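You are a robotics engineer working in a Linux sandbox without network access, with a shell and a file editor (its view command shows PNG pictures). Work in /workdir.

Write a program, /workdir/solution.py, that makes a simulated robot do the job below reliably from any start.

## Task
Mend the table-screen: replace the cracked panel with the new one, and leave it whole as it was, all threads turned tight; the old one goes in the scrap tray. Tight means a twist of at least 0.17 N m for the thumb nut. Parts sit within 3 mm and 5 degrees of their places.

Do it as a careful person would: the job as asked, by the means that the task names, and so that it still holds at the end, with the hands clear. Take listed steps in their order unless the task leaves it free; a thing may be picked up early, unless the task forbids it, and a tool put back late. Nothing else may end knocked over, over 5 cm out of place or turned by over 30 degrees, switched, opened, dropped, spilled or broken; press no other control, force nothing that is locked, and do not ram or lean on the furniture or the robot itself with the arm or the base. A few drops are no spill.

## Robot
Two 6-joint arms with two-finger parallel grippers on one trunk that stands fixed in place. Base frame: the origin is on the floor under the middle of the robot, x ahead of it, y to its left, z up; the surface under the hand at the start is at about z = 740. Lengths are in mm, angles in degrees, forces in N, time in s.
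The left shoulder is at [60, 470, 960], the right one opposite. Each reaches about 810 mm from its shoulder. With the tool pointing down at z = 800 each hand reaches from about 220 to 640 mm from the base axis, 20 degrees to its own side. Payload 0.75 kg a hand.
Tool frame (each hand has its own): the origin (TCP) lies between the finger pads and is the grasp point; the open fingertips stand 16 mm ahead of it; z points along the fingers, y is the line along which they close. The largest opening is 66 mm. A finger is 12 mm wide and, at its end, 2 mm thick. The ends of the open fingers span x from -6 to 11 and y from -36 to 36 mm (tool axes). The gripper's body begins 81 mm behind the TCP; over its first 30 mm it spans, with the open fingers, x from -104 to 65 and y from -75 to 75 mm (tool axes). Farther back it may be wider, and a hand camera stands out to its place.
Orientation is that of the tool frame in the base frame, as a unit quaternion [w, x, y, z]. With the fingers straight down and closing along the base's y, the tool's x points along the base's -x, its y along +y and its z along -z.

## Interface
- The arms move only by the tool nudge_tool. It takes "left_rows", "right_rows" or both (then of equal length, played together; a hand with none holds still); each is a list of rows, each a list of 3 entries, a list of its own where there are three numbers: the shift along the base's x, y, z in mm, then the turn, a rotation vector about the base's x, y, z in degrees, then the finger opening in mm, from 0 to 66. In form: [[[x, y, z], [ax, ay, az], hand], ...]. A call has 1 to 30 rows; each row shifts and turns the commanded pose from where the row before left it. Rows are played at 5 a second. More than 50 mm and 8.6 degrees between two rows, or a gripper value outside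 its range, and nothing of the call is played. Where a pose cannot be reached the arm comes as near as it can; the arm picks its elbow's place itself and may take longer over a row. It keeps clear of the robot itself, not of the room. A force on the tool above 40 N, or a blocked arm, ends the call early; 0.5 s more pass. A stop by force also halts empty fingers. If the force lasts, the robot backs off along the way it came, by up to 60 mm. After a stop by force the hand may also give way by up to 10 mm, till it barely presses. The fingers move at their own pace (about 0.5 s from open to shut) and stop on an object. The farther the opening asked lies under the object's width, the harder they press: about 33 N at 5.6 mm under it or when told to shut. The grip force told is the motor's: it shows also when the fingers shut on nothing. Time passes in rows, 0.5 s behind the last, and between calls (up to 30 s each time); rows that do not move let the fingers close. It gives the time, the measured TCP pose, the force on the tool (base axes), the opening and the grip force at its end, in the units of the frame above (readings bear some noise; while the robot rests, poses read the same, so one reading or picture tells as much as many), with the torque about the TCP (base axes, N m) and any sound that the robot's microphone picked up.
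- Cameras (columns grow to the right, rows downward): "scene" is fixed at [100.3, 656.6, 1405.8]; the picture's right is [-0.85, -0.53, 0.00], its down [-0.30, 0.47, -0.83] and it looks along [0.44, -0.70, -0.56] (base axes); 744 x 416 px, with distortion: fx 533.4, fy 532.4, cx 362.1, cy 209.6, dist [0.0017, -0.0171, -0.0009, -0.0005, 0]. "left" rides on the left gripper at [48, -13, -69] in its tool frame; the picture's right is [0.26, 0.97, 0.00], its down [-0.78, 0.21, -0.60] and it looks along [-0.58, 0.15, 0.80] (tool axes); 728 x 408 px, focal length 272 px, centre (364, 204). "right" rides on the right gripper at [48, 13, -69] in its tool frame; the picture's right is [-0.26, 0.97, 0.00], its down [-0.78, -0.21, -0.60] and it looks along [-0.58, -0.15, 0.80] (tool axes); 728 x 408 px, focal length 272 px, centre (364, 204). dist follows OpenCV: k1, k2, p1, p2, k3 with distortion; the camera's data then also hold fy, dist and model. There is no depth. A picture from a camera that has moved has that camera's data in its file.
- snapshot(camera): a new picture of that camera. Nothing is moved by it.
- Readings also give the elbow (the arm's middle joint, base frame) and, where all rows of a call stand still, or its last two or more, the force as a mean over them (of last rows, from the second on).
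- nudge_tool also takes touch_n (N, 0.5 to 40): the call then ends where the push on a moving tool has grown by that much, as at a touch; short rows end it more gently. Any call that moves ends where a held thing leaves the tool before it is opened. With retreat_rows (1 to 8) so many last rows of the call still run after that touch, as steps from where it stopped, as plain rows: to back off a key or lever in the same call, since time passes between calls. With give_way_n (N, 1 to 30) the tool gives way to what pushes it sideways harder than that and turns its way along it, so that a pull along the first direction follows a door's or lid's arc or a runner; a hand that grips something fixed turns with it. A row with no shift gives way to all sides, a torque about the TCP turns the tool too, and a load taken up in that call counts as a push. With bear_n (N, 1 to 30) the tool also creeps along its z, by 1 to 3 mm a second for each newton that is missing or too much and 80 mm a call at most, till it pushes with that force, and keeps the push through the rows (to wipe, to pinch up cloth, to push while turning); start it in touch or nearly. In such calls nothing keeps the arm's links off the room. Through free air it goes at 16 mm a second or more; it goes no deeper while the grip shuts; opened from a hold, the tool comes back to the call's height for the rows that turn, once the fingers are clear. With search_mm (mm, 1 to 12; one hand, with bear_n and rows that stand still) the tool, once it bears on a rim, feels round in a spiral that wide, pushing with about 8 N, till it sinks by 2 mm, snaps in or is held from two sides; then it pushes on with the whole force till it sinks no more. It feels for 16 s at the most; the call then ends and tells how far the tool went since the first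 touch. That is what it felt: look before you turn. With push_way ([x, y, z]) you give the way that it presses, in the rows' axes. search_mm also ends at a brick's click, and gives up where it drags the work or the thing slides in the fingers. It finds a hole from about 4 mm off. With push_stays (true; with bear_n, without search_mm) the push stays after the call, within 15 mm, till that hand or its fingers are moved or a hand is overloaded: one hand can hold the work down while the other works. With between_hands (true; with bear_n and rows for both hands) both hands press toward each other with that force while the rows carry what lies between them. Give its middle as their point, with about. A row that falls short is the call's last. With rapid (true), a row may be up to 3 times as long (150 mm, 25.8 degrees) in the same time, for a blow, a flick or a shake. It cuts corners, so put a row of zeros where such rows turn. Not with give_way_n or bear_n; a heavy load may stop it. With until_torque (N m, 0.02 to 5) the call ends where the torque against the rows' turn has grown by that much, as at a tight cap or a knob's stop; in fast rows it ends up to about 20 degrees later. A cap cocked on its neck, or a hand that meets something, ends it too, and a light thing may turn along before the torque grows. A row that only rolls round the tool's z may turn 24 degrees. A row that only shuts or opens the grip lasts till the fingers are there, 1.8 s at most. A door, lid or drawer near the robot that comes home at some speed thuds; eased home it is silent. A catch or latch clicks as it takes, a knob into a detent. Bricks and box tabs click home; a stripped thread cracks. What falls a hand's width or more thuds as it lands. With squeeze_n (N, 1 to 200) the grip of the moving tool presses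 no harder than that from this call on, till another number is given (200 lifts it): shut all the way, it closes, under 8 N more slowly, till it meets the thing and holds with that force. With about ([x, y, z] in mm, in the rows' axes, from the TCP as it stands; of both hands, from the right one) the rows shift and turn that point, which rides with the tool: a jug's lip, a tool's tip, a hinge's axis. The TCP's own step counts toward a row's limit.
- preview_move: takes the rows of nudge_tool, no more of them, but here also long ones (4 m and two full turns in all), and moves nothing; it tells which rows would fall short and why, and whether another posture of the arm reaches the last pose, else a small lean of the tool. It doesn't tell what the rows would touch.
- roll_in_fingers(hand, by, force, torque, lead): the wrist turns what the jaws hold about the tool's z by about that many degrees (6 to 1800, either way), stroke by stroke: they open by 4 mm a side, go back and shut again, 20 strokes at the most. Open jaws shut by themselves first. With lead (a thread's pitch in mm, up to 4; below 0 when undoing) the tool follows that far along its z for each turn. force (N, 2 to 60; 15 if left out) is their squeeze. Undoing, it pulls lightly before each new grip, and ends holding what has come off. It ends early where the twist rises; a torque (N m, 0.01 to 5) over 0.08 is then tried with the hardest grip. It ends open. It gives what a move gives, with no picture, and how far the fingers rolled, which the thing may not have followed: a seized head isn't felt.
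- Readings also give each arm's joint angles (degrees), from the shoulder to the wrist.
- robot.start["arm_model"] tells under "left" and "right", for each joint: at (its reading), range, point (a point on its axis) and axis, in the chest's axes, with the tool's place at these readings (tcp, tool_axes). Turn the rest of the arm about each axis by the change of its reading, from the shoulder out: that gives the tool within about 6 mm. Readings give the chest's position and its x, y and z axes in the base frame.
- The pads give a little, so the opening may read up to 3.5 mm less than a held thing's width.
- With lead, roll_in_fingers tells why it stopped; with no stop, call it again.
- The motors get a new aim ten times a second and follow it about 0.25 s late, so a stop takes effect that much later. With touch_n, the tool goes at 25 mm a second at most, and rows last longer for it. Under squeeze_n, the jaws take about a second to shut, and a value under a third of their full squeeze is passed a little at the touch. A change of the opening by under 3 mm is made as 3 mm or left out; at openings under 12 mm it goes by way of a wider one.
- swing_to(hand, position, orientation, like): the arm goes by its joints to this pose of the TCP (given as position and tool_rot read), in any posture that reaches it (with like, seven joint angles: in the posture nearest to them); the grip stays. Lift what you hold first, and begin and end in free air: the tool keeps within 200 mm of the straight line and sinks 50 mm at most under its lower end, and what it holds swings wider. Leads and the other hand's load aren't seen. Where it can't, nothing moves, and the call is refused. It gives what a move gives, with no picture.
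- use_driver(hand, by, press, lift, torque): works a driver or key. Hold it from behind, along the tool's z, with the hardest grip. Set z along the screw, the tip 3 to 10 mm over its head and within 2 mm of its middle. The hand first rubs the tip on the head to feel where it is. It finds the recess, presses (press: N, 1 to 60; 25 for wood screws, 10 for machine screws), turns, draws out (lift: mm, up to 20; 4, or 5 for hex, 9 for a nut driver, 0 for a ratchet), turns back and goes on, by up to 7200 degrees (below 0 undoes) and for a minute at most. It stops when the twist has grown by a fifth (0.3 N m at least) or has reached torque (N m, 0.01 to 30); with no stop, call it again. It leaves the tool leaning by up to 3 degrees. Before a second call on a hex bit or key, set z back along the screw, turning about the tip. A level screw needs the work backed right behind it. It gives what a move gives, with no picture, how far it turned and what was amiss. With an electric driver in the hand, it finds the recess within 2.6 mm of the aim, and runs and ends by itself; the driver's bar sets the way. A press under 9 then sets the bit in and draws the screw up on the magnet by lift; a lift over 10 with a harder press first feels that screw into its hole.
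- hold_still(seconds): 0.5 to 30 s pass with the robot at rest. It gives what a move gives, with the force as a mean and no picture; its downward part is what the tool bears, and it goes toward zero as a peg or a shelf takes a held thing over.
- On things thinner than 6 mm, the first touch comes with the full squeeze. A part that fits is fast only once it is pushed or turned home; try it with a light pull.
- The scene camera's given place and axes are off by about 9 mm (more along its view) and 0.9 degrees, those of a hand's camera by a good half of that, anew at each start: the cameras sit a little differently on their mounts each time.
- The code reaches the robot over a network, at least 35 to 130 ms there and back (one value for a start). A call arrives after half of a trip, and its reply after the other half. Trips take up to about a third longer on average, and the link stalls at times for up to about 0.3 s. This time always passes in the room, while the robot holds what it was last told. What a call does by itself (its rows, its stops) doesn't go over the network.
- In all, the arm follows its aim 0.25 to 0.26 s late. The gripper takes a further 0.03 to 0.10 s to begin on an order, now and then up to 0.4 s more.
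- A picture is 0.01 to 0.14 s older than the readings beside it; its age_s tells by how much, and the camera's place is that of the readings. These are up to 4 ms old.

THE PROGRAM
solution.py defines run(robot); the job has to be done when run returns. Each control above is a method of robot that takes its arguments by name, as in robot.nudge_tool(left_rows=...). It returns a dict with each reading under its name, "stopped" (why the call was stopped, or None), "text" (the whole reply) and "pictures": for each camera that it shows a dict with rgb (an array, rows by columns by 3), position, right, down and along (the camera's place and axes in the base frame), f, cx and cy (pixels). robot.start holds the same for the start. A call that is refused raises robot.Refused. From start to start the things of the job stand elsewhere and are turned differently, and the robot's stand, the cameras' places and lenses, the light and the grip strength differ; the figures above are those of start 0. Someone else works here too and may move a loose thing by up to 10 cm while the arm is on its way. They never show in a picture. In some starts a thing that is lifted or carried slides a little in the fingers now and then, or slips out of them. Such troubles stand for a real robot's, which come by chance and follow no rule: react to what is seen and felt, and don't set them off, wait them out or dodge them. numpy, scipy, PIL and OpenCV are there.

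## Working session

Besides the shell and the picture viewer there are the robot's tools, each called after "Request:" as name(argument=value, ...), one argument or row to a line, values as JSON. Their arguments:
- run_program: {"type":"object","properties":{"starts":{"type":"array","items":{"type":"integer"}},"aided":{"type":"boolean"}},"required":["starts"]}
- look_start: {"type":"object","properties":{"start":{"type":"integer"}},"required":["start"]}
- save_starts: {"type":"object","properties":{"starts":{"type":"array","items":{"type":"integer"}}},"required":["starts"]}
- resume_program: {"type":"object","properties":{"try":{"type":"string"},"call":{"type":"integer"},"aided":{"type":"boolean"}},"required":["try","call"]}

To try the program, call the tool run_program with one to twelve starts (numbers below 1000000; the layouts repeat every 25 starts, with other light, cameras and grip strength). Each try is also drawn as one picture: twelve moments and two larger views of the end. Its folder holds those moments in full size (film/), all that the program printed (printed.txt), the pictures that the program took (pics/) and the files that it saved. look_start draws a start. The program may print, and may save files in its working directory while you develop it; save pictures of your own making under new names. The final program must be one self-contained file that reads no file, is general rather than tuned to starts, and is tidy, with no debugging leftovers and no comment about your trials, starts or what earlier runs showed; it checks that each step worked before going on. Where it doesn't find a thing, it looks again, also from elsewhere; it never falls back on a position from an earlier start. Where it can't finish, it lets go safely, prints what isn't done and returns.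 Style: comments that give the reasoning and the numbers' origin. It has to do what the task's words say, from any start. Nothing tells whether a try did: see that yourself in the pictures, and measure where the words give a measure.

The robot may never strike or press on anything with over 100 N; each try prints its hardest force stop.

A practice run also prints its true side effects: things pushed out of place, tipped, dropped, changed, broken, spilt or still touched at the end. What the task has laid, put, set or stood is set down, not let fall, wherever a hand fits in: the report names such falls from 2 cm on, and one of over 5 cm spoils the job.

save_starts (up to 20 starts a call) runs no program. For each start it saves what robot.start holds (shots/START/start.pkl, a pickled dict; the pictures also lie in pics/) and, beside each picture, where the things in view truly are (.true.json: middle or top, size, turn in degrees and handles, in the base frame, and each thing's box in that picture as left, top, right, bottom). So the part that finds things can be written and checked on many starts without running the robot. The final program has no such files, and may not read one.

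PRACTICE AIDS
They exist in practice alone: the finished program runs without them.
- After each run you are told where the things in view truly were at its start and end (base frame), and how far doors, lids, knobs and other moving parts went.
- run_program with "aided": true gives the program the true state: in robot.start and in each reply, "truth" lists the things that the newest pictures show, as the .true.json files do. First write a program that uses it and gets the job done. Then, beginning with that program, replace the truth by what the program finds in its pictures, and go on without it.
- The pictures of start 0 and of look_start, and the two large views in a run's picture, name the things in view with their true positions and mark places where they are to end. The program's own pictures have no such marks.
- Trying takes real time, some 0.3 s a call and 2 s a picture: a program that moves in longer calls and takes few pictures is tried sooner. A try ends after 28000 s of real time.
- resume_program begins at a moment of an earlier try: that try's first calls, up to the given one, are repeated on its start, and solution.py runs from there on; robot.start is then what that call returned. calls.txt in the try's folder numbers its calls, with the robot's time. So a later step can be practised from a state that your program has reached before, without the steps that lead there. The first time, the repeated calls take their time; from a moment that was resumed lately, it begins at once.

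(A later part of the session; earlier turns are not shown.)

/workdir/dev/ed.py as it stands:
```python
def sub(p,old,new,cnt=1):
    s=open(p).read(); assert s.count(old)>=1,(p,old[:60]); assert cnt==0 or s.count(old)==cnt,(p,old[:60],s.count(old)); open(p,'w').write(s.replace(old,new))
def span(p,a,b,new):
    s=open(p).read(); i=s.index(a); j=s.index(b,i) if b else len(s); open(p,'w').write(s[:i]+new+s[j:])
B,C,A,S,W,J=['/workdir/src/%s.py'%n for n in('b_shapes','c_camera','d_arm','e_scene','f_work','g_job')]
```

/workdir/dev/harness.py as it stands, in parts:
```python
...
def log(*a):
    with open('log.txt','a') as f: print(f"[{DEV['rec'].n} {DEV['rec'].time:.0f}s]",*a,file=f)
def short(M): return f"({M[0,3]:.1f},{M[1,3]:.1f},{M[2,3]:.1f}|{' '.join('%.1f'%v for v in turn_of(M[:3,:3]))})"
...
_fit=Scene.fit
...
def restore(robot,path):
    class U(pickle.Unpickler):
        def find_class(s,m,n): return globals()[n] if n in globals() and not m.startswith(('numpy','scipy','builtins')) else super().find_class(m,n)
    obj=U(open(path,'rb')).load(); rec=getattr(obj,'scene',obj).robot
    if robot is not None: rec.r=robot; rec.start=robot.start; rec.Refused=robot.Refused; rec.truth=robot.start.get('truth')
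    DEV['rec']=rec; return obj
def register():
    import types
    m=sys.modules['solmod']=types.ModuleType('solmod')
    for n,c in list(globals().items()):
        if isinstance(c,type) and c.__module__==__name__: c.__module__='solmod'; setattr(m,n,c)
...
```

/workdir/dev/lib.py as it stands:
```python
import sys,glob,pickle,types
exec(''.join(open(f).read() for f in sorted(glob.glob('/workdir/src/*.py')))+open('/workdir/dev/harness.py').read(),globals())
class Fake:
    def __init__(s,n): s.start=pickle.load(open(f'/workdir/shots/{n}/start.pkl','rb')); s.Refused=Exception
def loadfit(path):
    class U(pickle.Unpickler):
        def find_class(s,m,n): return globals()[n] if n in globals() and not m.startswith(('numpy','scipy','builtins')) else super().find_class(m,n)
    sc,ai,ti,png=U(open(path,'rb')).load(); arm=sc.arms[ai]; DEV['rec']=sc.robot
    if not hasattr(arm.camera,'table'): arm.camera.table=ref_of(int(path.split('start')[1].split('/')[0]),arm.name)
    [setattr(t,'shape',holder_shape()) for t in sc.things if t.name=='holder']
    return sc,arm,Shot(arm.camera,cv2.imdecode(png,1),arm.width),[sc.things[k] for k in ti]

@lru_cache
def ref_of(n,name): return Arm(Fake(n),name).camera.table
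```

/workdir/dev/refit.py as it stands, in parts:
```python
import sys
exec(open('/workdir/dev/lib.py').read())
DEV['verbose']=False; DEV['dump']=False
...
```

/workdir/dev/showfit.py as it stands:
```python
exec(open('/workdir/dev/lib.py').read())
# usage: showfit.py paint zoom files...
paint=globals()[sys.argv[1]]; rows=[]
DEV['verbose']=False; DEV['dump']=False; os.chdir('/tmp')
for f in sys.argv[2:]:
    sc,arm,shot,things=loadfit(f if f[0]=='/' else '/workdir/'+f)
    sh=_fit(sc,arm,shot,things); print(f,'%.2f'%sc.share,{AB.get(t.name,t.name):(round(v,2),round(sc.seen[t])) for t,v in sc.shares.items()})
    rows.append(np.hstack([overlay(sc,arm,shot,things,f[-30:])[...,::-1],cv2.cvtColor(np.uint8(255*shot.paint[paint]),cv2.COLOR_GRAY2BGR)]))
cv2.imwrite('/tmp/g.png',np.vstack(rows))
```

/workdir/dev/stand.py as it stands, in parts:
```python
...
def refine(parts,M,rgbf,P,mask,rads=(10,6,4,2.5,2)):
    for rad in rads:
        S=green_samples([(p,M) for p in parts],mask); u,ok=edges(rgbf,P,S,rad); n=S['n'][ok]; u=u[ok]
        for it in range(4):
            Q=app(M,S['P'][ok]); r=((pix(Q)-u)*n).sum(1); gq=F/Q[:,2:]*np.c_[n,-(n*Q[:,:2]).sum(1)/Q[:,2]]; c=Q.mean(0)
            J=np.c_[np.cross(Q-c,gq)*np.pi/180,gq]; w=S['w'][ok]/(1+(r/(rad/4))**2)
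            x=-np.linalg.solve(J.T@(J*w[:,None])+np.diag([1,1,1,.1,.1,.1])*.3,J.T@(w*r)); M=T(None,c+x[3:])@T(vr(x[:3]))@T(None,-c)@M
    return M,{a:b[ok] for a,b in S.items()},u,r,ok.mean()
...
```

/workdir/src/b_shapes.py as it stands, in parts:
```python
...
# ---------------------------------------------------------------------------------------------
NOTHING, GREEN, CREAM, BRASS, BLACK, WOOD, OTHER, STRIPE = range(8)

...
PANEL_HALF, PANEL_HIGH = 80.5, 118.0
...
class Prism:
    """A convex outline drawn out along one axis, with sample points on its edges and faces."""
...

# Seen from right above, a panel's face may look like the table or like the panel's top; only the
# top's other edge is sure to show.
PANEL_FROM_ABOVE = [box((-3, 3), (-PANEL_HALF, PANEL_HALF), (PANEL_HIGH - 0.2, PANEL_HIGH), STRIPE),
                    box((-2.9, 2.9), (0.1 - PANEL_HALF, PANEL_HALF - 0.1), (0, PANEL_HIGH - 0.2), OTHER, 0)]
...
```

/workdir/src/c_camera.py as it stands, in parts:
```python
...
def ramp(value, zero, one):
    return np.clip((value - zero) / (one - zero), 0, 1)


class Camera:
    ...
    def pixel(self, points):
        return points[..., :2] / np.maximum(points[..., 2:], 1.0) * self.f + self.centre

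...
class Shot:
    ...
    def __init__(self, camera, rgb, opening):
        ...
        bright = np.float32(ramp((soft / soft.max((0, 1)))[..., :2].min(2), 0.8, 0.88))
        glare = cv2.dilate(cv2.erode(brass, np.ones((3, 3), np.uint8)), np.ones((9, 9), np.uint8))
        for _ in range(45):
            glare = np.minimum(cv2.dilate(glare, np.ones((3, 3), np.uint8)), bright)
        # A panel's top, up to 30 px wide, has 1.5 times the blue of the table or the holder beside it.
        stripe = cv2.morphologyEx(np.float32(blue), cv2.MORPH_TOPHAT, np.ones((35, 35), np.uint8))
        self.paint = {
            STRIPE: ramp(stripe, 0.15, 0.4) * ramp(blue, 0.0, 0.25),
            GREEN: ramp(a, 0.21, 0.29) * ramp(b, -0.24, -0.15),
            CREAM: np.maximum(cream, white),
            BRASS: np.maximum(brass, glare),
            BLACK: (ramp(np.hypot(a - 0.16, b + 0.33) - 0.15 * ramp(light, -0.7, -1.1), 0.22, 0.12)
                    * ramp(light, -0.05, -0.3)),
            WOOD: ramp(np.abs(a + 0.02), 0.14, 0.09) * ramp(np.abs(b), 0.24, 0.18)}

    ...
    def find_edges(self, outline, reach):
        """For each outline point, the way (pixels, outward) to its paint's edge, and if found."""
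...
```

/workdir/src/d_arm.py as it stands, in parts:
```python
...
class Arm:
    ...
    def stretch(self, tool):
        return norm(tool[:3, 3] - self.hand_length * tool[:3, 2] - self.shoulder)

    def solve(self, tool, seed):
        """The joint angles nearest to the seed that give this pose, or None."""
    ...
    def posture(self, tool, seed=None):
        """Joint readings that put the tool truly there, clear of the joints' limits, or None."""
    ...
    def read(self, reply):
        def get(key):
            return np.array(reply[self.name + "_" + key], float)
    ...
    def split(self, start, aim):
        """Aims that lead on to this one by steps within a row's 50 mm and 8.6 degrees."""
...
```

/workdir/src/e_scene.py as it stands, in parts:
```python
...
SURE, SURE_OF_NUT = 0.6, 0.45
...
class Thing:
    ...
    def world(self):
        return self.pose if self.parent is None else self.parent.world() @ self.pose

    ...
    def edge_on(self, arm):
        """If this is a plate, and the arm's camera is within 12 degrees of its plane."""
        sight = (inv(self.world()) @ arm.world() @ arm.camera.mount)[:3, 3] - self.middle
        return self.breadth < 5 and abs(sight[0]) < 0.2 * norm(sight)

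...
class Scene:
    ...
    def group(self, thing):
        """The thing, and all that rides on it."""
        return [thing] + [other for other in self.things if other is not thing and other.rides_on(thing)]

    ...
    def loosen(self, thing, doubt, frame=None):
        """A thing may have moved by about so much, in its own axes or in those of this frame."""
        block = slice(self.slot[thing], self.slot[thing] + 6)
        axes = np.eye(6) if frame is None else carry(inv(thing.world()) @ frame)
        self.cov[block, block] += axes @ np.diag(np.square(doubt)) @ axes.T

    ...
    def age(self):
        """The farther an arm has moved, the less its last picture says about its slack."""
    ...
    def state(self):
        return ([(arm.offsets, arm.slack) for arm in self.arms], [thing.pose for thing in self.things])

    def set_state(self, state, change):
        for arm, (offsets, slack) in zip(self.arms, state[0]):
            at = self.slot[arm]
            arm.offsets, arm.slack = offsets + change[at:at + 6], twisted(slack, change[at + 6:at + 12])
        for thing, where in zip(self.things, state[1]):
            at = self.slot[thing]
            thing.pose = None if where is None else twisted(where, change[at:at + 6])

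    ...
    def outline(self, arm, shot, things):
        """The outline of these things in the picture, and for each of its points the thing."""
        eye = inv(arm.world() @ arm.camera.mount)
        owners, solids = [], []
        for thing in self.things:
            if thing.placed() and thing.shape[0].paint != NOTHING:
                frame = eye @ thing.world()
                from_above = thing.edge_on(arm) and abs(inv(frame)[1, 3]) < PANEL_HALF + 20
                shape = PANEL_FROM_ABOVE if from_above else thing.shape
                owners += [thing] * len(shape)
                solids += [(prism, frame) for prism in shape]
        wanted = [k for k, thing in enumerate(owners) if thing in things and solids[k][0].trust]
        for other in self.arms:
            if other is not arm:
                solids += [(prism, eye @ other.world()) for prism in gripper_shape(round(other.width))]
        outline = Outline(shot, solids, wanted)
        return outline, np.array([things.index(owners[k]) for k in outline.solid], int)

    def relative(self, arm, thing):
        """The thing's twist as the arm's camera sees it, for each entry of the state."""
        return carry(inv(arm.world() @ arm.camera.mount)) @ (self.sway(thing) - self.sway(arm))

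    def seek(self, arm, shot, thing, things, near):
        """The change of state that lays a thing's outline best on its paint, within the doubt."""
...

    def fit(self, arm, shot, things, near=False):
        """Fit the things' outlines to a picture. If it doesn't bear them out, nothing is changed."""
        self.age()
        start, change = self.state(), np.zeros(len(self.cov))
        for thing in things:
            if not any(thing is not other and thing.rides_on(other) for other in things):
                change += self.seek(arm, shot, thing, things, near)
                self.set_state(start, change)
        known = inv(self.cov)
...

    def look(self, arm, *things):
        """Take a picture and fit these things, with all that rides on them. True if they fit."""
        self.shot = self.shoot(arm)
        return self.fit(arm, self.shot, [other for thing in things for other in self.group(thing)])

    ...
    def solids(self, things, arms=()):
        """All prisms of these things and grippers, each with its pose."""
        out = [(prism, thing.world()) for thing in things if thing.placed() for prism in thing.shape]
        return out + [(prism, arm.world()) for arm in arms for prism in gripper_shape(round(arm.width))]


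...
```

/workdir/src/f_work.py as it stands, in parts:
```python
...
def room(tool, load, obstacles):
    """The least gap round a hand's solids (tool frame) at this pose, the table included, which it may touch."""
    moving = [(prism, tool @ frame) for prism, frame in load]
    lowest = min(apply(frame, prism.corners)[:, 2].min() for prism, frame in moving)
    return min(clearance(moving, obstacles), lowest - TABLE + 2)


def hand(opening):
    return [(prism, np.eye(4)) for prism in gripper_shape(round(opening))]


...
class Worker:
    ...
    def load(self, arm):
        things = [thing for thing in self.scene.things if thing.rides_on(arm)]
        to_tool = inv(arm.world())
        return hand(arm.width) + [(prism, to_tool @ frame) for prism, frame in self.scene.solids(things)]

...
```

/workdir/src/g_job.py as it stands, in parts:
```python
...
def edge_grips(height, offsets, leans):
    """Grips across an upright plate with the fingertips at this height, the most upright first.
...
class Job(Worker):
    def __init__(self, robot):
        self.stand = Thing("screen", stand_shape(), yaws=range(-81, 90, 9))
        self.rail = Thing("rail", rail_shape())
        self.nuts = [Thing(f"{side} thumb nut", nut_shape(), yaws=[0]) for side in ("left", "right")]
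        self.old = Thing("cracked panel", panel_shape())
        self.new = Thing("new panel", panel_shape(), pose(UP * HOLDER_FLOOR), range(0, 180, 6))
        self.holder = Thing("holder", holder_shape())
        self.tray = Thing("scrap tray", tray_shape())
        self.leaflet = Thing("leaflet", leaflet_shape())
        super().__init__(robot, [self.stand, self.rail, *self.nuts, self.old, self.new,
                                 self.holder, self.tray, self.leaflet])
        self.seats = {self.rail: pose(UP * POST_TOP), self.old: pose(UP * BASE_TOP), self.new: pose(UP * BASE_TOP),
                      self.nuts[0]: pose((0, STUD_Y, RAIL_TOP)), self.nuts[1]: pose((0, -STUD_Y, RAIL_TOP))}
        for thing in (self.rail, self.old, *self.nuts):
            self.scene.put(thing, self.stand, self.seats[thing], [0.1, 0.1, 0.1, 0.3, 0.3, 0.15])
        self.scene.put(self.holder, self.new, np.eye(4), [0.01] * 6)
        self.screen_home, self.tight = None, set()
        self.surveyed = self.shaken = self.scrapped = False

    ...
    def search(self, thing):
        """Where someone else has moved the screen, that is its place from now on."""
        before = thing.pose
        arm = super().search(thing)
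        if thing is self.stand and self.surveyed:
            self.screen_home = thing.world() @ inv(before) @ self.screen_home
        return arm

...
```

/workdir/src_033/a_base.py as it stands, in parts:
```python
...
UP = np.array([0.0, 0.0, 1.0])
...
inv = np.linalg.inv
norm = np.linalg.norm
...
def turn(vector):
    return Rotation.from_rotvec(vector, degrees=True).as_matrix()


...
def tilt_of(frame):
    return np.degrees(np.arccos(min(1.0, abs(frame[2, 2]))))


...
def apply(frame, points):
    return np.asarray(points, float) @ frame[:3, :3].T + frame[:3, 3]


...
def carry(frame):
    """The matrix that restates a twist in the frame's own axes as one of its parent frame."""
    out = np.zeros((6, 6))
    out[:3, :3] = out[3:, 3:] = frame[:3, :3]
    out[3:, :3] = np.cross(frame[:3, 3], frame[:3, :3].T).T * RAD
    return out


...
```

View /tmp/g.png

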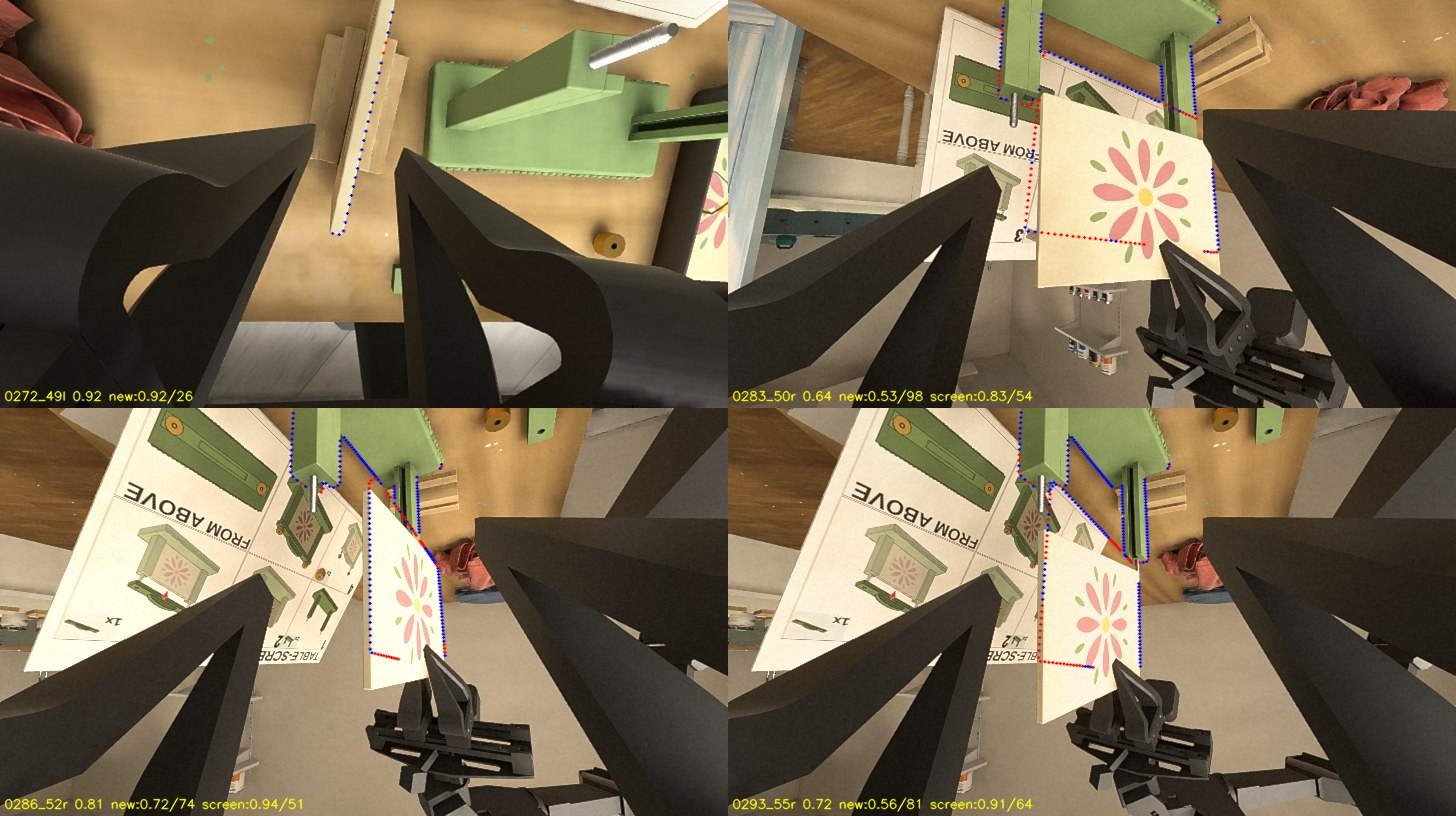

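```bash
cd /workdir && cat > /tmp/rect.py <<'E'
exec(open('/workdir/dev/lib.py').read())
DEV['verbose']=False; DEV['dump']=False
tiles=[]
for d in sorted(glob.glob('runs/036*'))+sorted(glob.glob('runs/034*')):
    got={}
    for f in sorted(glob.glob(d+'/L*.pkl')):
        if int(f.split('/L')[1][:4])>330: break
        try: sc,ai,ti,png=None,None,None,None; 
        except: pass
        n=int(f.split('/L')[1][:4])
        if not (n<40 or n>190): continue
        sc,arm,shot,things=loadfit(f)
        for t in things:
            if t.name=='new panel':
                eye=(inv(t.world())@arm.world()@arm.camera.mount)[:3,3]-t.middle; c=abs(eye[0])/norm(eye)
                key=(np.sign(eye[0]),)
                if c>0.35 and c/norm(eye)>got.get(key,(0,))[0]:
                    if _fit(sc,arm,shot,things) and sc.shares[t]>0.85:
                        y,z=np.meshgrid(np.arange(-85,85,0.5),np.arange(122,-4,-0.5)); P=np.stack([0*y+3*key[0],y,z],-1)
                        px=np.float32(arm.camera.pixel(apply(inv(arm.world()@arm.camera.mount)@t.world(),P)))
                        im=cv2.remap(np.uint8(shot.rgb),px[...,0],px[...,1],cv2.INTER_CUBIC); cv2.putText(im,f[9:-4]+str(key[0]),(2,12),0,.4,(0,0,255),1)
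                        got[key]=(c/norm(eye),im)
    tiles+=[v[1] for v in got.values()]
pickle.dump(tiles,open('/tmp/tiles.pkl','wb'))
while len(tiles)%4: tiles.append(tiles[0]*0)
cv2.imwrite('/tmp/g.png',np.vstack([np.hstack(tiles[i:i+4]) for i in range(0,len(tiles),4)])[...,::-1])
E
OMP_NUM_THREADS=1 python3 /tmp/rect.py
```

```text
(no output)
```

View /tmp/g.png

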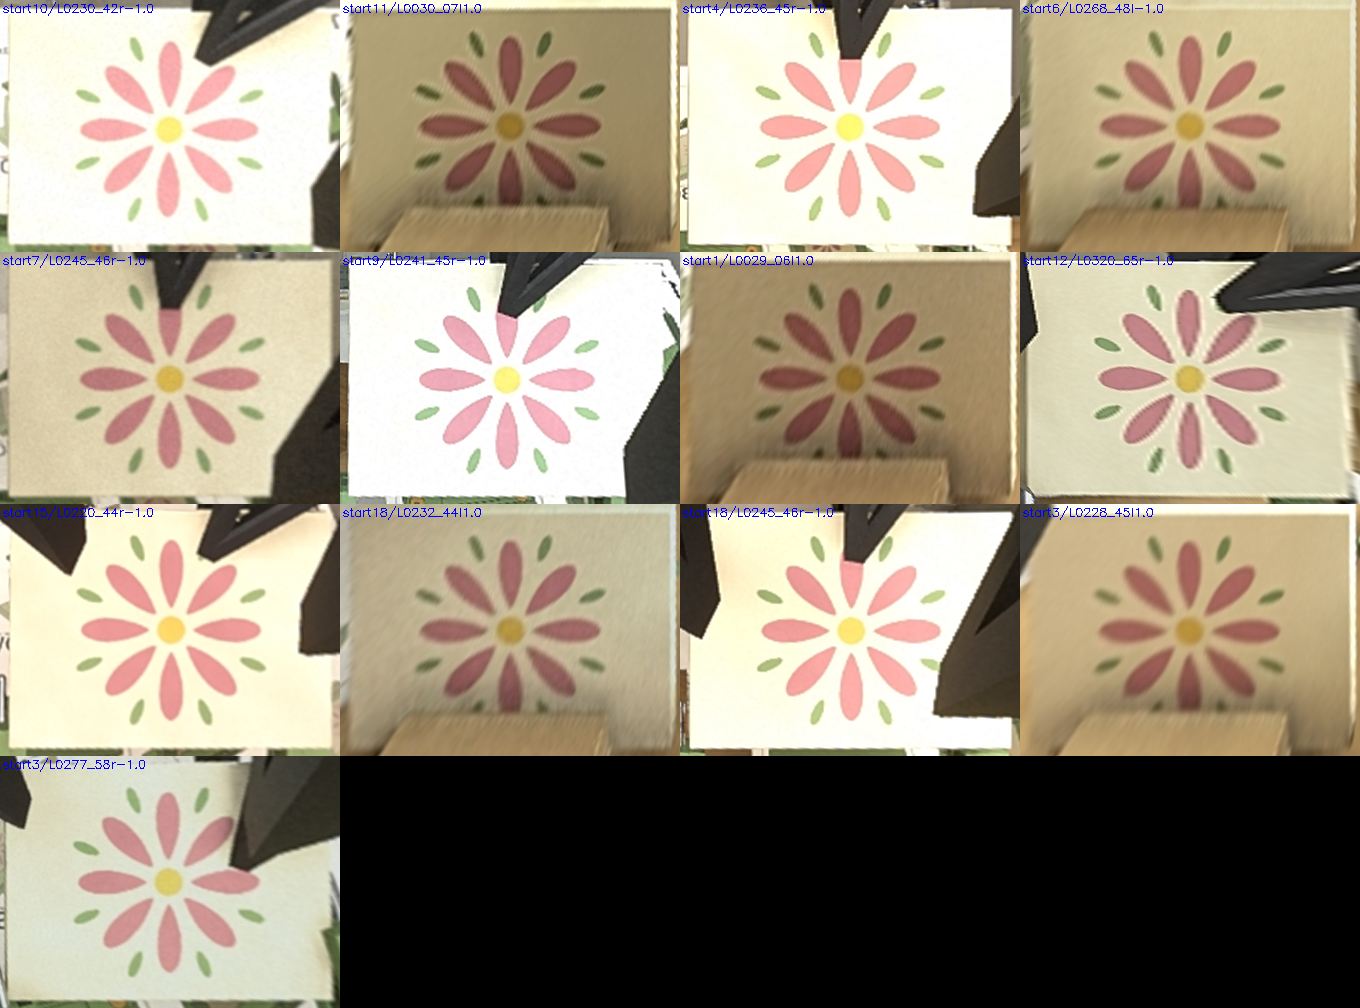

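```bash
cd /workdir && cat > /tmp/petal.py <<'E'
import pickle,numpy as np,cv2
from scipy.ndimage import map_coordinates
np.set_printoptions(precision=1,suppress=True,linewidth=200)
T=pickle.load(open('/tmp/tiles.pkl','rb')); prof=[]
for t in T:
    t=t.astype(np.float32); a=np.log((t[...,1]+6)/(t[...,0]+6)); m=np.uint8(a<np.median(a)-0.18)
    n,lab,st,c=cv2.connectedComponentsWithStats(m); 
    P=[(c[k,0]*.5-85,122-c[k,1]*.5) for k in range(1,n) if 900<st[k,4]<1700]
    P=np.array(P); 
    # centre from left/right petals
    lr=P[np.abs(P[:,1]-59)<4]
    if len(lr)!=2: print('skip'); continue
    cen=lr.mean(0); print(cen,'half-span',np.ptp(lr[:,0])/2,len(P))
    g=t[...,1]
    for ang in (0,180,-45,-135,-90):
        if ang<0 and g[230:240,150:190].mean()<g[100:150,20:40].mean()*0.9: continue
        u=np.array([np.cos(np.radians(ang)),np.sin(np.radians(ang))]); v=np.array([-u[1],u[0]])
        r,s=np.meshgrid(np.arange(8,50,.25),np.arange(-8,8.01,.25),indexing='ij'); p=cen+r[...,None]*u+s[...,None]*v
        im=map_coordinates(g,[(122-p[...,1])*2,(p[...,0]+85)*2],order=1); lo=im[80:100,28:37].mean(); hi=np.median(im[60:120,[0,-1]])
        prof.append(np.clip((hi-im)/(hi-lo),0,1))
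M=np.median(prof,0); w=(M>0.5).sum(1)*.25/2
for r,x in zip(np.arange(8,50,.25)[::4],w[::4]): print(r,x,end=' | ')
rr=np.arange(8,50,.25)[M[:,32]>.5]; print(rr.min(),rr.max())
E
python3 /tmp/petal.py
```

```text
[-0.7 57.3] half-span 29.37668540349034 8
[ 0.1 59.1] half-span 29.765301010661155 8
[-0.3 58.6] half-span 29.630604505159916 7
[-0.2 59. ] half-span 29.947219212712174 8
[-0.3 58.6] half-span 29.541033627197383 7
[-1.7 58.3] half-span 28.899149727084506 7
[-0.2 58.9] half-span 29.915612156283643 8
[-0.6 58.7] half-span 29.67483431431808 8
[ 0.3 59.2] half-span 29.49742986370736 9
[-0.1 58.8] half-span 29.86730693001051 7
[ 0.4 58.7] half-span 29.473136891982545 8
skip
[-0.7 59.3] half-span 29.9725878832908 8
8.0 0.0 | 9.0 0.25 | 10.0 0.0 | 11.0 0.0 | 12.0 0.875 | 13.0 1.375 | 14.0 1.875 | 15.0 2.375 | 16.0 2.625 | 17.0 3.125 | 18.0 3.375 | 19.0 3.625 | 20.0 4.125 | 21.0 4.375 | 22.0 4.625 | 23.0 4.875 | 24.0 5.125 | 25.0 5.125 | 26.0 5.375 | 27.0 5.625 | 28.0 5.625 | 29.0 5.75 | 30.0 5.875 | 31.0 5.875 | 32.0 5.875 | 33.0 5.875 | 34.0 5.875 | 35.0 5.625 | 36.0 5.625 | 37.0 5.375 | 38.0 5.125 | 39.0 4.875 | 40.0 4.5 | 41.0 4.125 | 42.0 3.625 | 43.0 3.125 | 44.0 2.125 | 45.0 0.0 | 46.0 0.0 | 47.0 0.0 | 48.0 0.0 | 49.0 0.0 | 11.75 44.75
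```

```bash
cd /workdir && cat > /tmp/ed1.py <<'E'
exec(open('/workdir/dev/ed.py').read())
sub(B,"NOTHING, GREEN, CREAM, BRASS, BLACK, WOOD, OTHER, STRIPE = range(8)","NOTHING, GREEN, CREAM, BRASS, BLACK, WOOD, OTHER, STRIPE, PINK = range(9)")
sub(B,"""# Seen from right above,""","""def flower_shape(side):
    \"\"\"The eight petals painted on one face of a panel. They tell it from the leaflet's paper.\"\"\"
    half = np.array([(11.6, 0.7), (18, 3.5), (24, 5.2), (31, 6.0), (37, 5.5), (42, 3.8), (45, 1.2)])
    petal = np.r_[half, half[::-1] * [1, -1]]
    return [Prism(petal @ turn(UP * angle)[:2, :2] + [0, PANEL_HIGH / 2], (side * 3, side * 3.02), PINK, 0, 0.25)
            for angle in range(0, 360, 45)]


FLOWERS = {side: flower_shape(side) for side in (1, -1)}
# Seen from right above,""")
sub(C,"""            GREEN: ramp(a, 0.21, 0.29)""","""            PINK: ramp(a, 0.02, -0.08) * ramp(b, -0.06, -0.14),
            GREEN: ramp(a, 0.21, 0.29)""")
sub(S,"""                from_above = thing.edge_on(arm) and abs(inv(frame)[1, 3]) < PANEL_HALF + 20
                shape = PANEL_FROM_ABOVE if from_above else thing.shape
""","""                shape, (before, beside, _) = thing.shape, inv(frame)[:3, 3]
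                if thing.edge_on(arm):
                    shape = PANEL_FROM_ABOVE if abs(beside) < PANEL_HALF + 20 else shape
                elif thing.breadth < 5 and thing in things and thing.root() is thing:
                    shape = shape + FLOWERS[np.sign(before)]
""")
span(S,"    def fit(self","    def look(self",'''    def refine(self, arm, shot, things, start, change):
        """Draw the outlines onto the picture's edges, beginning with this change of the state.

        Gives a mark, the change, what the picture adds to the knowledge of the state (None if it
        doesn't bear the things out) and the share of each thing's outline that it shows.
        """
        known = inv(self.cov)
        for reach in (6, 4, 2.5, 2, 2):
            self.set_state(start, change)
            outline, owner = self.outline(arm, shot, things)
            if not len(owner):
                return -np.inf, change, None, dict.fromkeys(things, 0.0)
            way, found = shot.find_edges(outline, reach)
            slope = arm.camera.slope(outline.points, outline.normals)
            rows = np.zeros((len(way), len(change)))
            for k, thing in enumerate(things):
                rows[owner == k] = slope[owner == k] @ self.relative(arm, thing)
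            step = np.zeros(len(change))
            for _ in range(3):
                # Edges are found to 0.2 px, but errors of the shapes are common to many points,
                # so each counts as 0.7 px; and points far off the fit count less and less.
                miss = way - rows @ step
                trust = found * outline.weight / 0.7 ** 2 / (1 + (3 * miss / reach) ** 2)
                gained = rows.T @ (rows * trust[:, None])
                step = np.linalg.solve(known + gained, rows.T @ (trust * way) - known @ change)
            change = change + step
        weight = outline.weight
        borne = weight * found * (np.abs(way - rows @ step) < 1.2)
        # Less than about 25 px of outline says too little to call a thing found.
        share = borne.sum() / max(weight.sum(), 5)
        fits = share > (SURE_OF_NUT if all(thing.shape[0].paint == BRASS for thing in things) else SURE)
        for root in {thing.root() for thing in things}:
            own = np.array([thing.root() is root for thing in things])[owner]
            fits &= borne[own].sum() + 3 > (weight[own].sum() + 3) / 2
            if root.parent is None:
                # A rail that was pushed along its length still fits but for its ends.
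                ways = slope[own, 3:] @ (inv(arm.world() @ arm.camera.mount) @ root.world())[:3, :3]
                ways = np.square(ways[:, :2] / norm(ways, axis=1, keepdims=True))
                fits &= (borne[own] @ ways + 1 > (weight[own] @ ways + 1) / 3).all()
        shares = {thing: borne[owner == k].sum() / max(weight[owner == k].sum(), 5) for k, thing in enumerate(things)}
        DEV.setdefault('cands', {})[id(shares)] = share, {thing: weight[owner == k].sum() for k, thing in enumerate(things)}, np.sqrt(change @ known @ change)  # DEV
        return share - 0.002 * change @ known @ change, change, gained if fits else None, shares

    def fit(self, arm, shot, things, near=False):
        """Fit the things' outlines to a picture. If it doesn't bear them out, nothing is changed."""
        self.age()
        start, sought = self.state(), np.zeros(len(self.cov))
        for thing in things:
            if thing.root() is thing:
                sought += self.seek(arm, shot, thing, things, near)
                self.set_state(start, sought)
        # Paint alone may mislead, so the poses as they were thought to be get their chance too.
        self.mark, change, gained, self.shares = max(
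            (self.refine(arm, shot, things, start, change) for change in (sought, 0 * sought)), key=lambda fit: fit[0])
        self.share, self.seen, self.surprise = DEV.pop('cands', {}).get(id(self.shares), (0, self.shares, 0))  # DEV
        if gained is None:
            self.set_state(start, 0 * change)
            return False
        self.set_state(start, change)
        cov = inv(inv(self.cov) + gained)
        self.cov = (cov + cov.T) / 2
        return True

''')
E
python3 /tmp/ed1.py; OMP_NUM_THREADS=1 python3 dev/showfit.py PINK runs/036_start6/L0283_50r.pkl runs/036_start6/L0268_48l.pkl runs/036_start9/L0241_45r.pkl
```

```text
runs/036_start6/L0283_50r.pkl 0.88 {'new': (np.float64(0.9), 136), 'screen': (np.float64(0.84), 74)}
runs/036_start6/L0268_48l.pkl 0.99 {'new': (np.float64(0.99), 90), 'holder': (np.float64(0.0), 0)}
runs/036_start9/L0241_45r.pkl 0.86 {'new': (np.float64(0.81), 121), 'screen': (np.float64(0.95), 63)}
```

View /tmp/g.png

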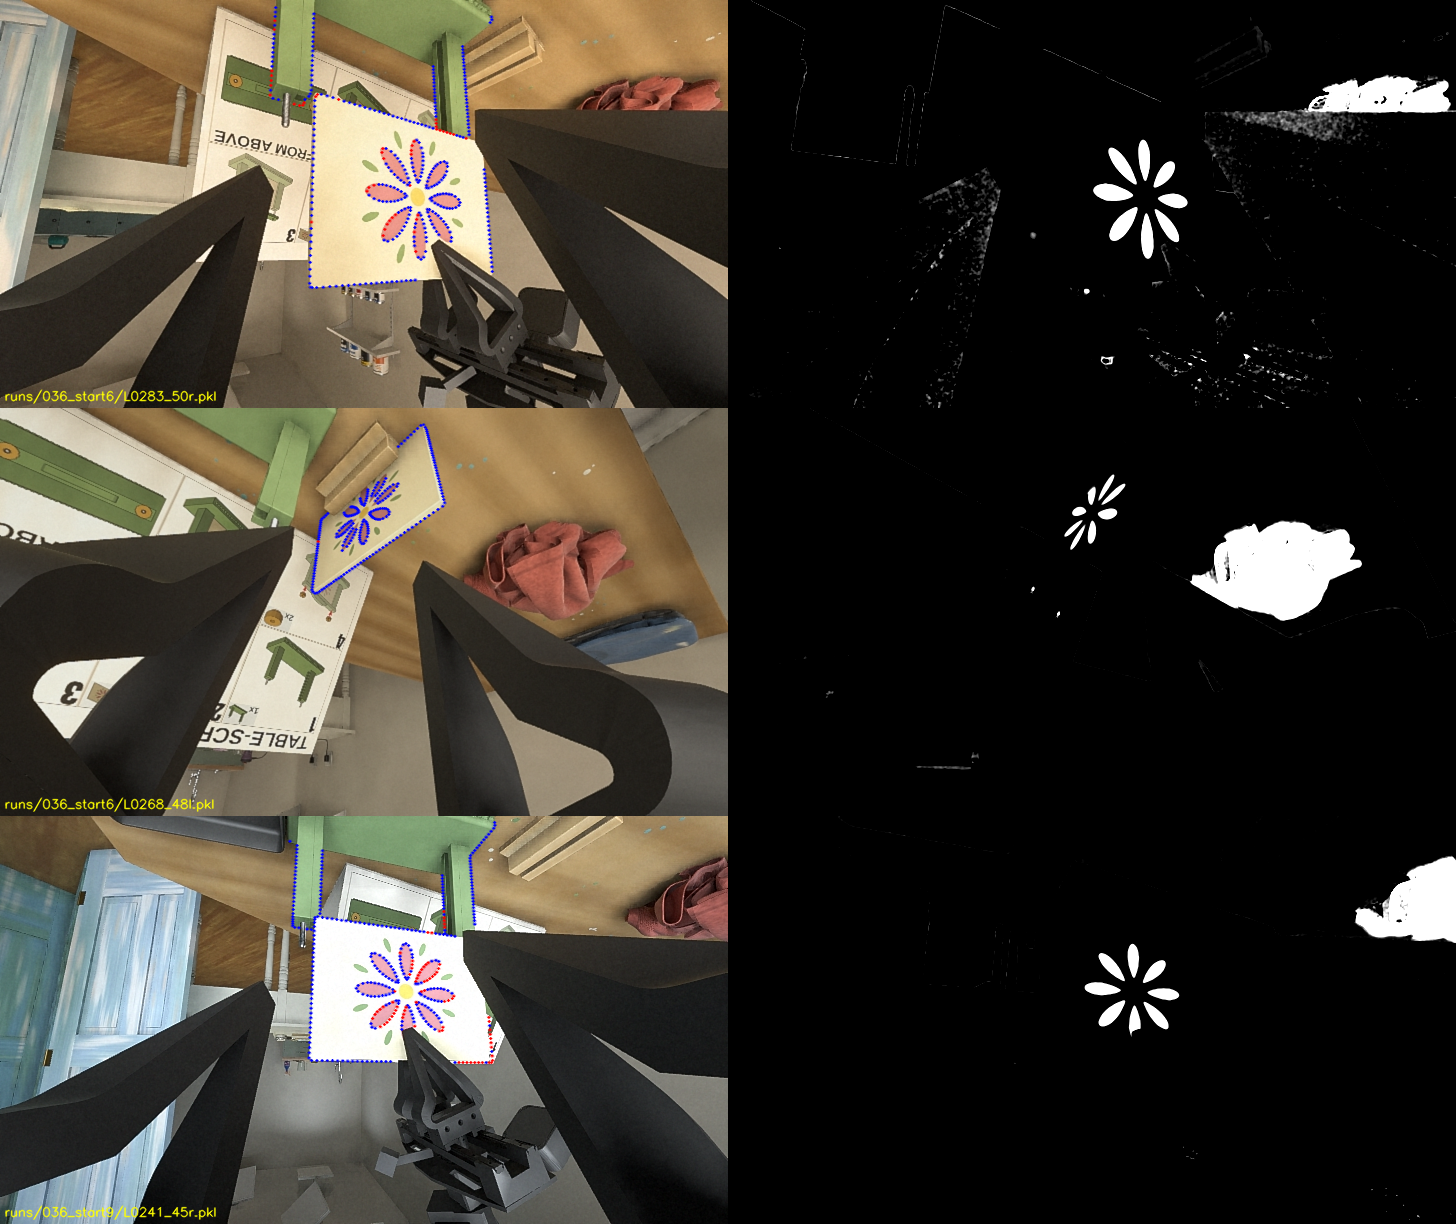

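```bash
cd /workdir && cat > /tmp/flow.py <<'E'
exec(open('/workdir/dev/lib.py').read())
DEV['verbose']=False; DEV['dump']=False
out=[]
for d in sorted(glob.glob('runs/036*'))+['runs/034_start18','runs/034_start15','runs/035_start12']:
    log_=open(d+'/log.txt').read()
    import re
    m=re.search(r'\[(\d+) \d+s\] STEP set_in',log_)
    if not m: continue
    n0=int(m.group(1)); c=0
    for f in sorted(glob.glob(d+'/L*.pkl')):
        n=int(f.split('/L')[1][:4])
        if n<n0 or c>=4: continue
        sc,arm,shot,things=loadfit(f); t=things[0]
        if t.name!='new panel': break
        c+=1; sc.loosen(t,[3,3,3,4,4,4])
        if not _fit(sc,arm,shot,things): print(f,'fail'); continue
        o,own=sc.outline(arm,shot,[t]); way,found=shot.find_edges(o,2); M=inv(arm.world()@arm.camera.mount)@t.world()
        P=apply(inv(M),o.points); sl=arm.camera.slope(o.points,o.normals)@carry(M); pink=o.paint==PINK
        R=(P-[0,0,59])*[0,1,1]
        A=np.c_[sl,pink*(sl[:,3:]*R).sum(1)/45,pink*sl[:,4],pink*sl[:,5],pink*1.0,~pink*1.0,~pink*sl[:,4]*np.sign(P[:,1])]
        w=found*(np.abs(way)<2)*np.where(pink,.5,1); H=A.T@(A*w[:,None])+np.diag([1e-3]*6+[1e-2,.01,.01,.01,3,3]); x=np.linalg.solve(H,A.T@(w*way))
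        print(f[5:],'%.2f'%sc.shares[t],x[6:],'dist %.0f'%norm(M[:3,3])); out.append(x[6:])
print(np.median(out,0),np.std(out,0))
E
OMP_NUM_THREADS=1 python3 /tmp/flow.py
```

```text
036_start10/L0230_42r.pkl 0.83 [-0.62 -0.36 -1.34 -0.14  0.17 -0.6 ] dist 264
036_start10/L0232_43r.pkl 0.96 [-0.23 -1.24  0.   -0.24 -0.05 -0.01] dist 248
036_start10/L0235_44r.pkl 0.90 [-0.12 -0.52 -0.17 -0.31  0.1  -0.03] dist 261
036_start10/L0238_45r.pkl 0.90 [-0.4  -0.96 -0.17 -0.25 -0.21  0.  ] dist 265
036_start4/L0236_45r.pkl 0.91 [-0.01 -0.25 -0.36  0.   -0.02 -0.  ] dist 270
036_start4/L0239_46r.pkl 0.94 [ 0.    0.    0.    0.   -0.05  0.01] dist 257
036_start4/L0242_47r.pkl 0.93 [ 0.16 -1.52  0.18 -0.26 -0.04 -0.04] dist 262
036_start4/L0244_48r.pkl 0.91 [ 0.38 -1.22  0.64 -0.3  -0.01 -0.02] dist 266
036_start6/L0283_50r.pkl 0.90 [ 0.1  -1.06 -0.28  0.1  -0.11 -0.28] dist 227
036_start6/L0285_51r.pkl 0.51 [-4.18 -1.53  0.88  0.4   0.03  0.11] dist 269
036_start6/L0286_52r.pkl 0.55 [-1.26 -0.09 -1.81 -0.24  0.28  0.5 ] dist 291
036_start6/L0289_53r.pkl 0.76 [-0.89 -4.21  0.07 -0.06 -0.61 -0.31] dist 243
036_start7/L0245_46r.pkl 0.96 [ 0.03  0.04 -0.24 -0.01  0.36 -0.17] dist 266
036_start7/L0248_47r.pkl 0.91 [ 0.    0.    0.    0.   -0.6   0.01] dist 258
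036_start7/L0251_48r.pkl 0.90 [-0.14 -1.19  0.24 -0.22 -0.05 -0.08] dist 263
036_start7/L0254_49r.pkl 0.92 [ 0.21 -0.43  0.54 -0.27 -0.04 -0.04] dist 269
036_start9/L0241_45r.pkl 0.80 [-0.48 -1.2  -0.79 -0.04  0.35 -0.28] dist 264
036_start9/L0243_46r.pkl 0.98 [ 0.14 -0.6  -0.08 -0.21 -0.   -0.04] dist 249
036_start9/L0246_47r.pkl 0.74 [ 0.09 -0.13 -0.33 -0.24  0.17 -0.06] dist 263
036_start9/L0249_48r.pkl 0.85 [-0.11 -0.22 -0.06 -0.16 -0.04 -0.18] dist 264
034_start18/L0245_46r.pkl 0.95 [-0.1   0.31 -0.21  0.03 -0.03  0.12] dist 266
034_start18/L0248_47r.pkl 0.94 [ 0.    0.    0.    0.   -0.18  0.  ] dist 247
034_start18/L0251_48r.pkl 0.95 [ 0.    0.    0.    0.   -0.1   0.04] dist 244
034_start18/L0255_49r.pkl 0.89 [ 0.    0.    0.    0.    0.12 -0.  ] dist 254
034_start15/L0220_44r.pkl 0.96 [ 0.02  0.18  0.15  0.04 -0.1   0.12] dist 271
034_start15/L0222_45r.pkl 0.94 [-0.09 -1.3   0.15 -0.16  0.03  0.01] dist 290
034_start15/L0225_46r.pkl 0.82 [-0.1  -0.92 -0.   -0.34  0.11  0.04] dist 297
034_start15/L0228_47r.pkl 0.94 [-0.03 -0.62  0.02 -0.15  0.01  0.01] dist 303
035_start12/L0242_01r.pkl 0.97 [ 0.19  0.26 -0.25  0.21  0.21  0.  ] dist 228
035_start12/L0244_02r.pkl 0.97 [-0.09  0.05 -0.18  0.04 -0.06 -0.01] dist 250
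035_start12/L0247_03r.pkl 0.92 [-0.04 -0.08 -0.15  0.06 -0.05 -0.12] dist 265
035_start12/L0250_04r.pkl 0.93 [-0.05 -0.04 -0.11  0.07 -0.06 -0.04] dist 265
[-0.04 -0.3  -0.03 -0.05 -0.03 -0.01] [0.78 0.86 0.48 0.17 0.2  0.17]
```

```bash
cd /workdir && cat >> dev/lib.py <<'E'
def loadjob(path):
    register(); return restore(None,path)
E
cat > /tmp/post.py <<'E'
exec(open('/workdir/dev/lib.py').read())
os.chdir('/tmp')
job=loadjob('/workdir/runs/036_start10/ck_413.pkl'); sc=job.scene; stand=job.stand; arm=job.arms[0]
print(short(stand.world()),short(job.leaflet.world()),short(job.holder.world()))
for grip in edge_grips(95,(79,),(40,50,60,70)):
    if grip[1,3]<0: continue
    tool=stand.world()@grip
    print(round(tilt_of(grip)),'stretch %.0f'%arm.stretch(tool),arm.posture(tool),{t.name:round(room(tool,hand(44),sc.solids([t])),1) for t in (job.leaflet,job.holder,job.tray)})
E
OMP_NUM_THREADS=1 python3 /tmp/post.py; grep -h "leaflet middle" runs/036*/printed.txt | head -1 | cut -c1-10; python3 - <<'E'
import json,glob,numpy as np
for n in range(25):
    T={}
    for f in glob.glob(f'/workdir/shots/{n}/pics/*.true.json'):
        j=json.load(open(f)); j=j if isinstance(j,list) else j['things']
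        for t in j: T[t['name']]=t
    s=T['table screen stand']; l=T.get('table screen leaflet')
    if l: print(n,np.subtract(l['centre'],s['centre'])[:2],l.get('yaw'),l.get('size'),end=' | ')
E
```

```text
(444.9,-5.4,739.4|-0.1 -0.3 -0.5) (439.1,-6.1,740.0|-0.0 -0.0 -0.1) (412.0,219.5,747.8|0.0 -0.1 77.3)
40 stretch 464 [34.77 34.72 91.42 49.54 42.94 87.69] {'leaflet': np.float64(20.3), 'holder': 40.0, 'scrap tray': 40.0}
50 stretch 449 [31.97 35.91 95.71 68.22 44.61 68.78] {'leaflet': np.float64(8.4), 'holder': 40.0, 'scrap tray': 40.0}
60 stretch 439 [29.59 38.63 98.38 83.56 50.4  53.06] {'leaflet': np.float64(-3.3), 'holder': np.float64(14.3), 'scrap tray': 40.0}
70 stretch 435 [27.79 42.69 99.4  94.67 58.78 41.66] {'leaflet': np.float64(-14.2), 'holder': np.float64(-3.8), 'scrap tray': np.float64(27.7)}
0 [174.  70.] -90.0 [420.0, 193.0, 265.0] | 1 [203.  74.] -98.0 [420.0, 193.0, 265.0] | 2 [197. 124.] -84.0 [420.0, 193.0, 265.0] | 3 [174.  70.] -90.0 [420.0, 193.0, 265.0] | 5 [166. 123.] -90.0 [420.0, 193.0, 265.0] | 6 [197.  89.] -94.0 [420.0, 193.0, 265.0] | 8 [174.  98.] -93.0 [420.0, 193.0, 265.0] | 9 [188. 138.] -98.0 [420.0, 193.0, 265.0] | 10 [170.  99.] -87.0 [420.0, 193.0, 265.0] | 11 [172.  92.] -87.0 [420.0, 193.0, 265.0] | 12 [177.  82.] -89.0 [420.0, 193.0, 265.0] | 13 [172. 143.] -87.0 [420.0, 193.0, 265.0] | 14 [181.  97.] -84.0 [420.0, 193.0, 265.0] | 15 [193.  76.] -95.0 [420.0, 193.0, 265.0] | 16 [180. 105.] -87.0 [420.0, 193.0, 265.0] | 17 [190. 129.] -85.0 [420.0, 193.0, 265.0] | 18 [164. 142.] -90.0 [420.0, 193.0, 265.0] | 19 [198. 104.] -91.0 [420.0, 193.0, 265.0] | 20 [194. 111.] -93.0 [420.0, 193.0, 265.0] | 22 [204. 109.] -96.0 [420.0, 193.0, 265.0] | 23 [198. 107.] -90.0 [420.0, 193.0, 265.0] | 24 [174.  70.] -90.0 [420.0, 193.0, 265.0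] | 
```

```bash
cd /workdir && for s in 7 9; do echo == $s; grep "STEP\|seen \[\|free\|tight at\|lies\|FAIL\|touch at" runs/036_start$s/log.txt | cut -c1-110; done
```

```text
== 7
[12 11s] STEP survey
[28 77s] STEP draw_near
[46 126s] STEP unscrew left thumb nut
[99 241s] STEP park left
[107 271s] touch at (291.4,168.6,740.5|0.6 -0.6 -180.0)
[111 275s] STEP unscrew right thumb nut
[172 393s] STEP park left
[178 413s] touch at (281.2,119.1,740.7|-0.4 0.2 89.9)
[182 417s] STEP lift_rail
[191 439s] STEP park left
[200 468s] touch at (372.1,400.3,738.0|-0.5 -0.3 90.1)
[204 472s] STEP pull_old
[216 509s] STEP scrap_old right
[230 544s] lies (0.2,70.3,7.0|69.6 -69.2 69.7) 0.0
[230 544s] STEP fetch new panel    
[240 572s] STEP set_in left
[251 612s] seen [ -0.26  -0.16   0.    -0.13  -0.59 131.3 ] [131.67 130.93]
[254 615s] seen [  4.13   0.54   0.07  -1.48   4.3  129.47] [123.67 135.27]
[259 622s] seen [  4.34   0.1    0.1   -0.36   4.89 118.43] [112.35 124.52]
[262 629s] seen [ -0.24   0.32  -0.15   0.7    0.9  106.47] [106.81 106.14]
[264 633s] seen [ 0.52 -0.14  0.13  0.26  1.56 60.13] [59.4  60.85]
[266 637s] seen [-0.01 -0.31 -0.18  0.25 -0.06 -0.27] [-0.26 -0.29]
[270 642s] free [ 0.05 -0.01 -0.11  0.21 -0.07 -0.77]
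[270 642s] STEP fetch rail    
[280 674s] STEP set_in left
[290 706s] seen [-0.12  0.32 -0.06  0.18  0.3  37.13] [37.3  36.97]
[293 710s] seen [-0.16  0.44 -0.02 -0.19  0.07 30.75] [30.98 30.53]
[295 713s] seen [ 0.11  0.49  0.02 -0.47  0.48 17.91] [17.76 18.06]
[298 718s] seen [-0.05  0.05 -0.16 -0.8   0.05 15.09] [15.17 15.02]
[300 720s] seen [-0.14 -1.74 -0.35 -0.7  -0.45 12.76] [12.95 12.58]
[302 723s] seen [-0.54  0.79 -0.2  -0.32 -0.74  1.29] [2.04 0.53]
[304 725s] seen [-0.42  0.03 -0.2  -0.01 -0.69  1.11] [1.7  0.52]
[308 730s] free [-0.04  0.05  0.02  0.21 -0.14  0.69]
[308 730s] STEP fetch_nut left thumb nut
[319 758s] STEP start_nut left
[328 776s] seen [  0.34   0.33 129.41   0.29   0.08   6.67]
[356 836s] STEP fetch_nut right thumb nut
[366 861s] STEP start_nut left
[378 882s] seen [ -1.41   0.83 115.67   0.96  -1.22  13.84]
[387 894s] seen [ -0.29   0.65 115.39  -0.04   0.97   6.45]
[409 936s] STEP tighten left thumb nut
[456 1008s] tight at 152.8648246487768
[461 1015s] STEP tighten right thumb nut
[527 1128s] tight at 152.73444123889442
[532 1135s] STEP move_screen 
== 9
[12 10s] STEP survey
[28 77s] STEP draw_near
[45 116s] STEP unscrew left thumb nut
[99 228s] STEP park left
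[106 254s] touch at (322.8,105.0,741.7|-0.8 1.4 179.9)
[110 258s] STEP unscrew right thumb nut
[167 371s] STEP park right
[173 389s] touch at (321.9,-26.8,739.9|-0.4 -0.6 179.7)
[177 393s] STEP lift_rail
[188 422s] STEP park left
[196 442s] touch at (272.3,36.5,738.9|-0.6 -0.2 0.1)
[200 446s] STEP pull_old
[213 480s] STEP scrap_old right
[226 514s] lies (-0.6,71.6,7.2|69.4 -69.3 69.4) 0.0
[226 514s] STEP fetch new panel    
[236 540s] STEP set_in left
[246 572s] seen [ -0.23   0.59  -0.25   0.49   0.53 129.31] [129.63 128.98]
[249 575s] seen [  3.85   0.2   -0.21  -0.3    3.2  129.31] [123.91 134.72]
[255 583s] seen [  3.59   0.37   0.03   0.     2.29 118.28] [113.24 123.31]
[258 589s] seen [  0.42   0.31  -0.09   0.48  -0.17 106.02] [105.43 106.6 ]
[260 594s] seen [ 0.83 -0.55  0.06  0.81  1.04 58.05] [56.89 59.22]
[262 598s] seen [-0.03 -0.16  0.1   0.4   0.36  0.1 ] [0.14 0.05]
[266 603s] free [-0.1  -0.09  0.01  0.05  0.   -0.33]
[266 603s] STEP fetch rail    
[277 635s] STEP set_in left
[286 657s] seen [-0.11 -0.07 -0.02 -1.03 -1.15 37.23] [37.38 37.08]
[289 661s] seen [ 0.4  -0.05  0.05 -1.21  0.86 28.55] [27.99 29.11]
[295 669s] seen [ 0.22 -0.32 -0.08 -0.91  1.23 17.84] [17.53 18.16]
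[298 673s] seen [-0.07  0.09 -0.11 -0.17  1.07 12.62] [12.72 12.52]
[300 676s] seen [ 0.    0.14 -0.1  -0.35  0.34 14.96] [14.95 14.96]
[302 679s] seen [-0.12 -0.13  0.08  0.64 -0.64  0.  ] [ 0.16 -0.16]
[306 684s] free [-0.21  0.09  0.04  0.66 -0.81 -0.07]
[306 684s] STEP fetch_nut left thumb nut
[318 714s] STEP start_nut left
[326 730s] seen [ -0.25   0.74 122.23   0.77  -0.77   7.01]
[352 782s] STEP fetch_nut right thumb nut
[364 811s] STEP start_nut right
[377 834s] seen [  -0.17   -0.03 -144.95    0.19   -0.21    5.9 ]
[397 875s] STEP tighten left thumb nut
[481 980s] tight at 152.18533953868587
[486 987s] STEP tighten right thumb nut
[577 1108s] tight at 151.94669965808885
```

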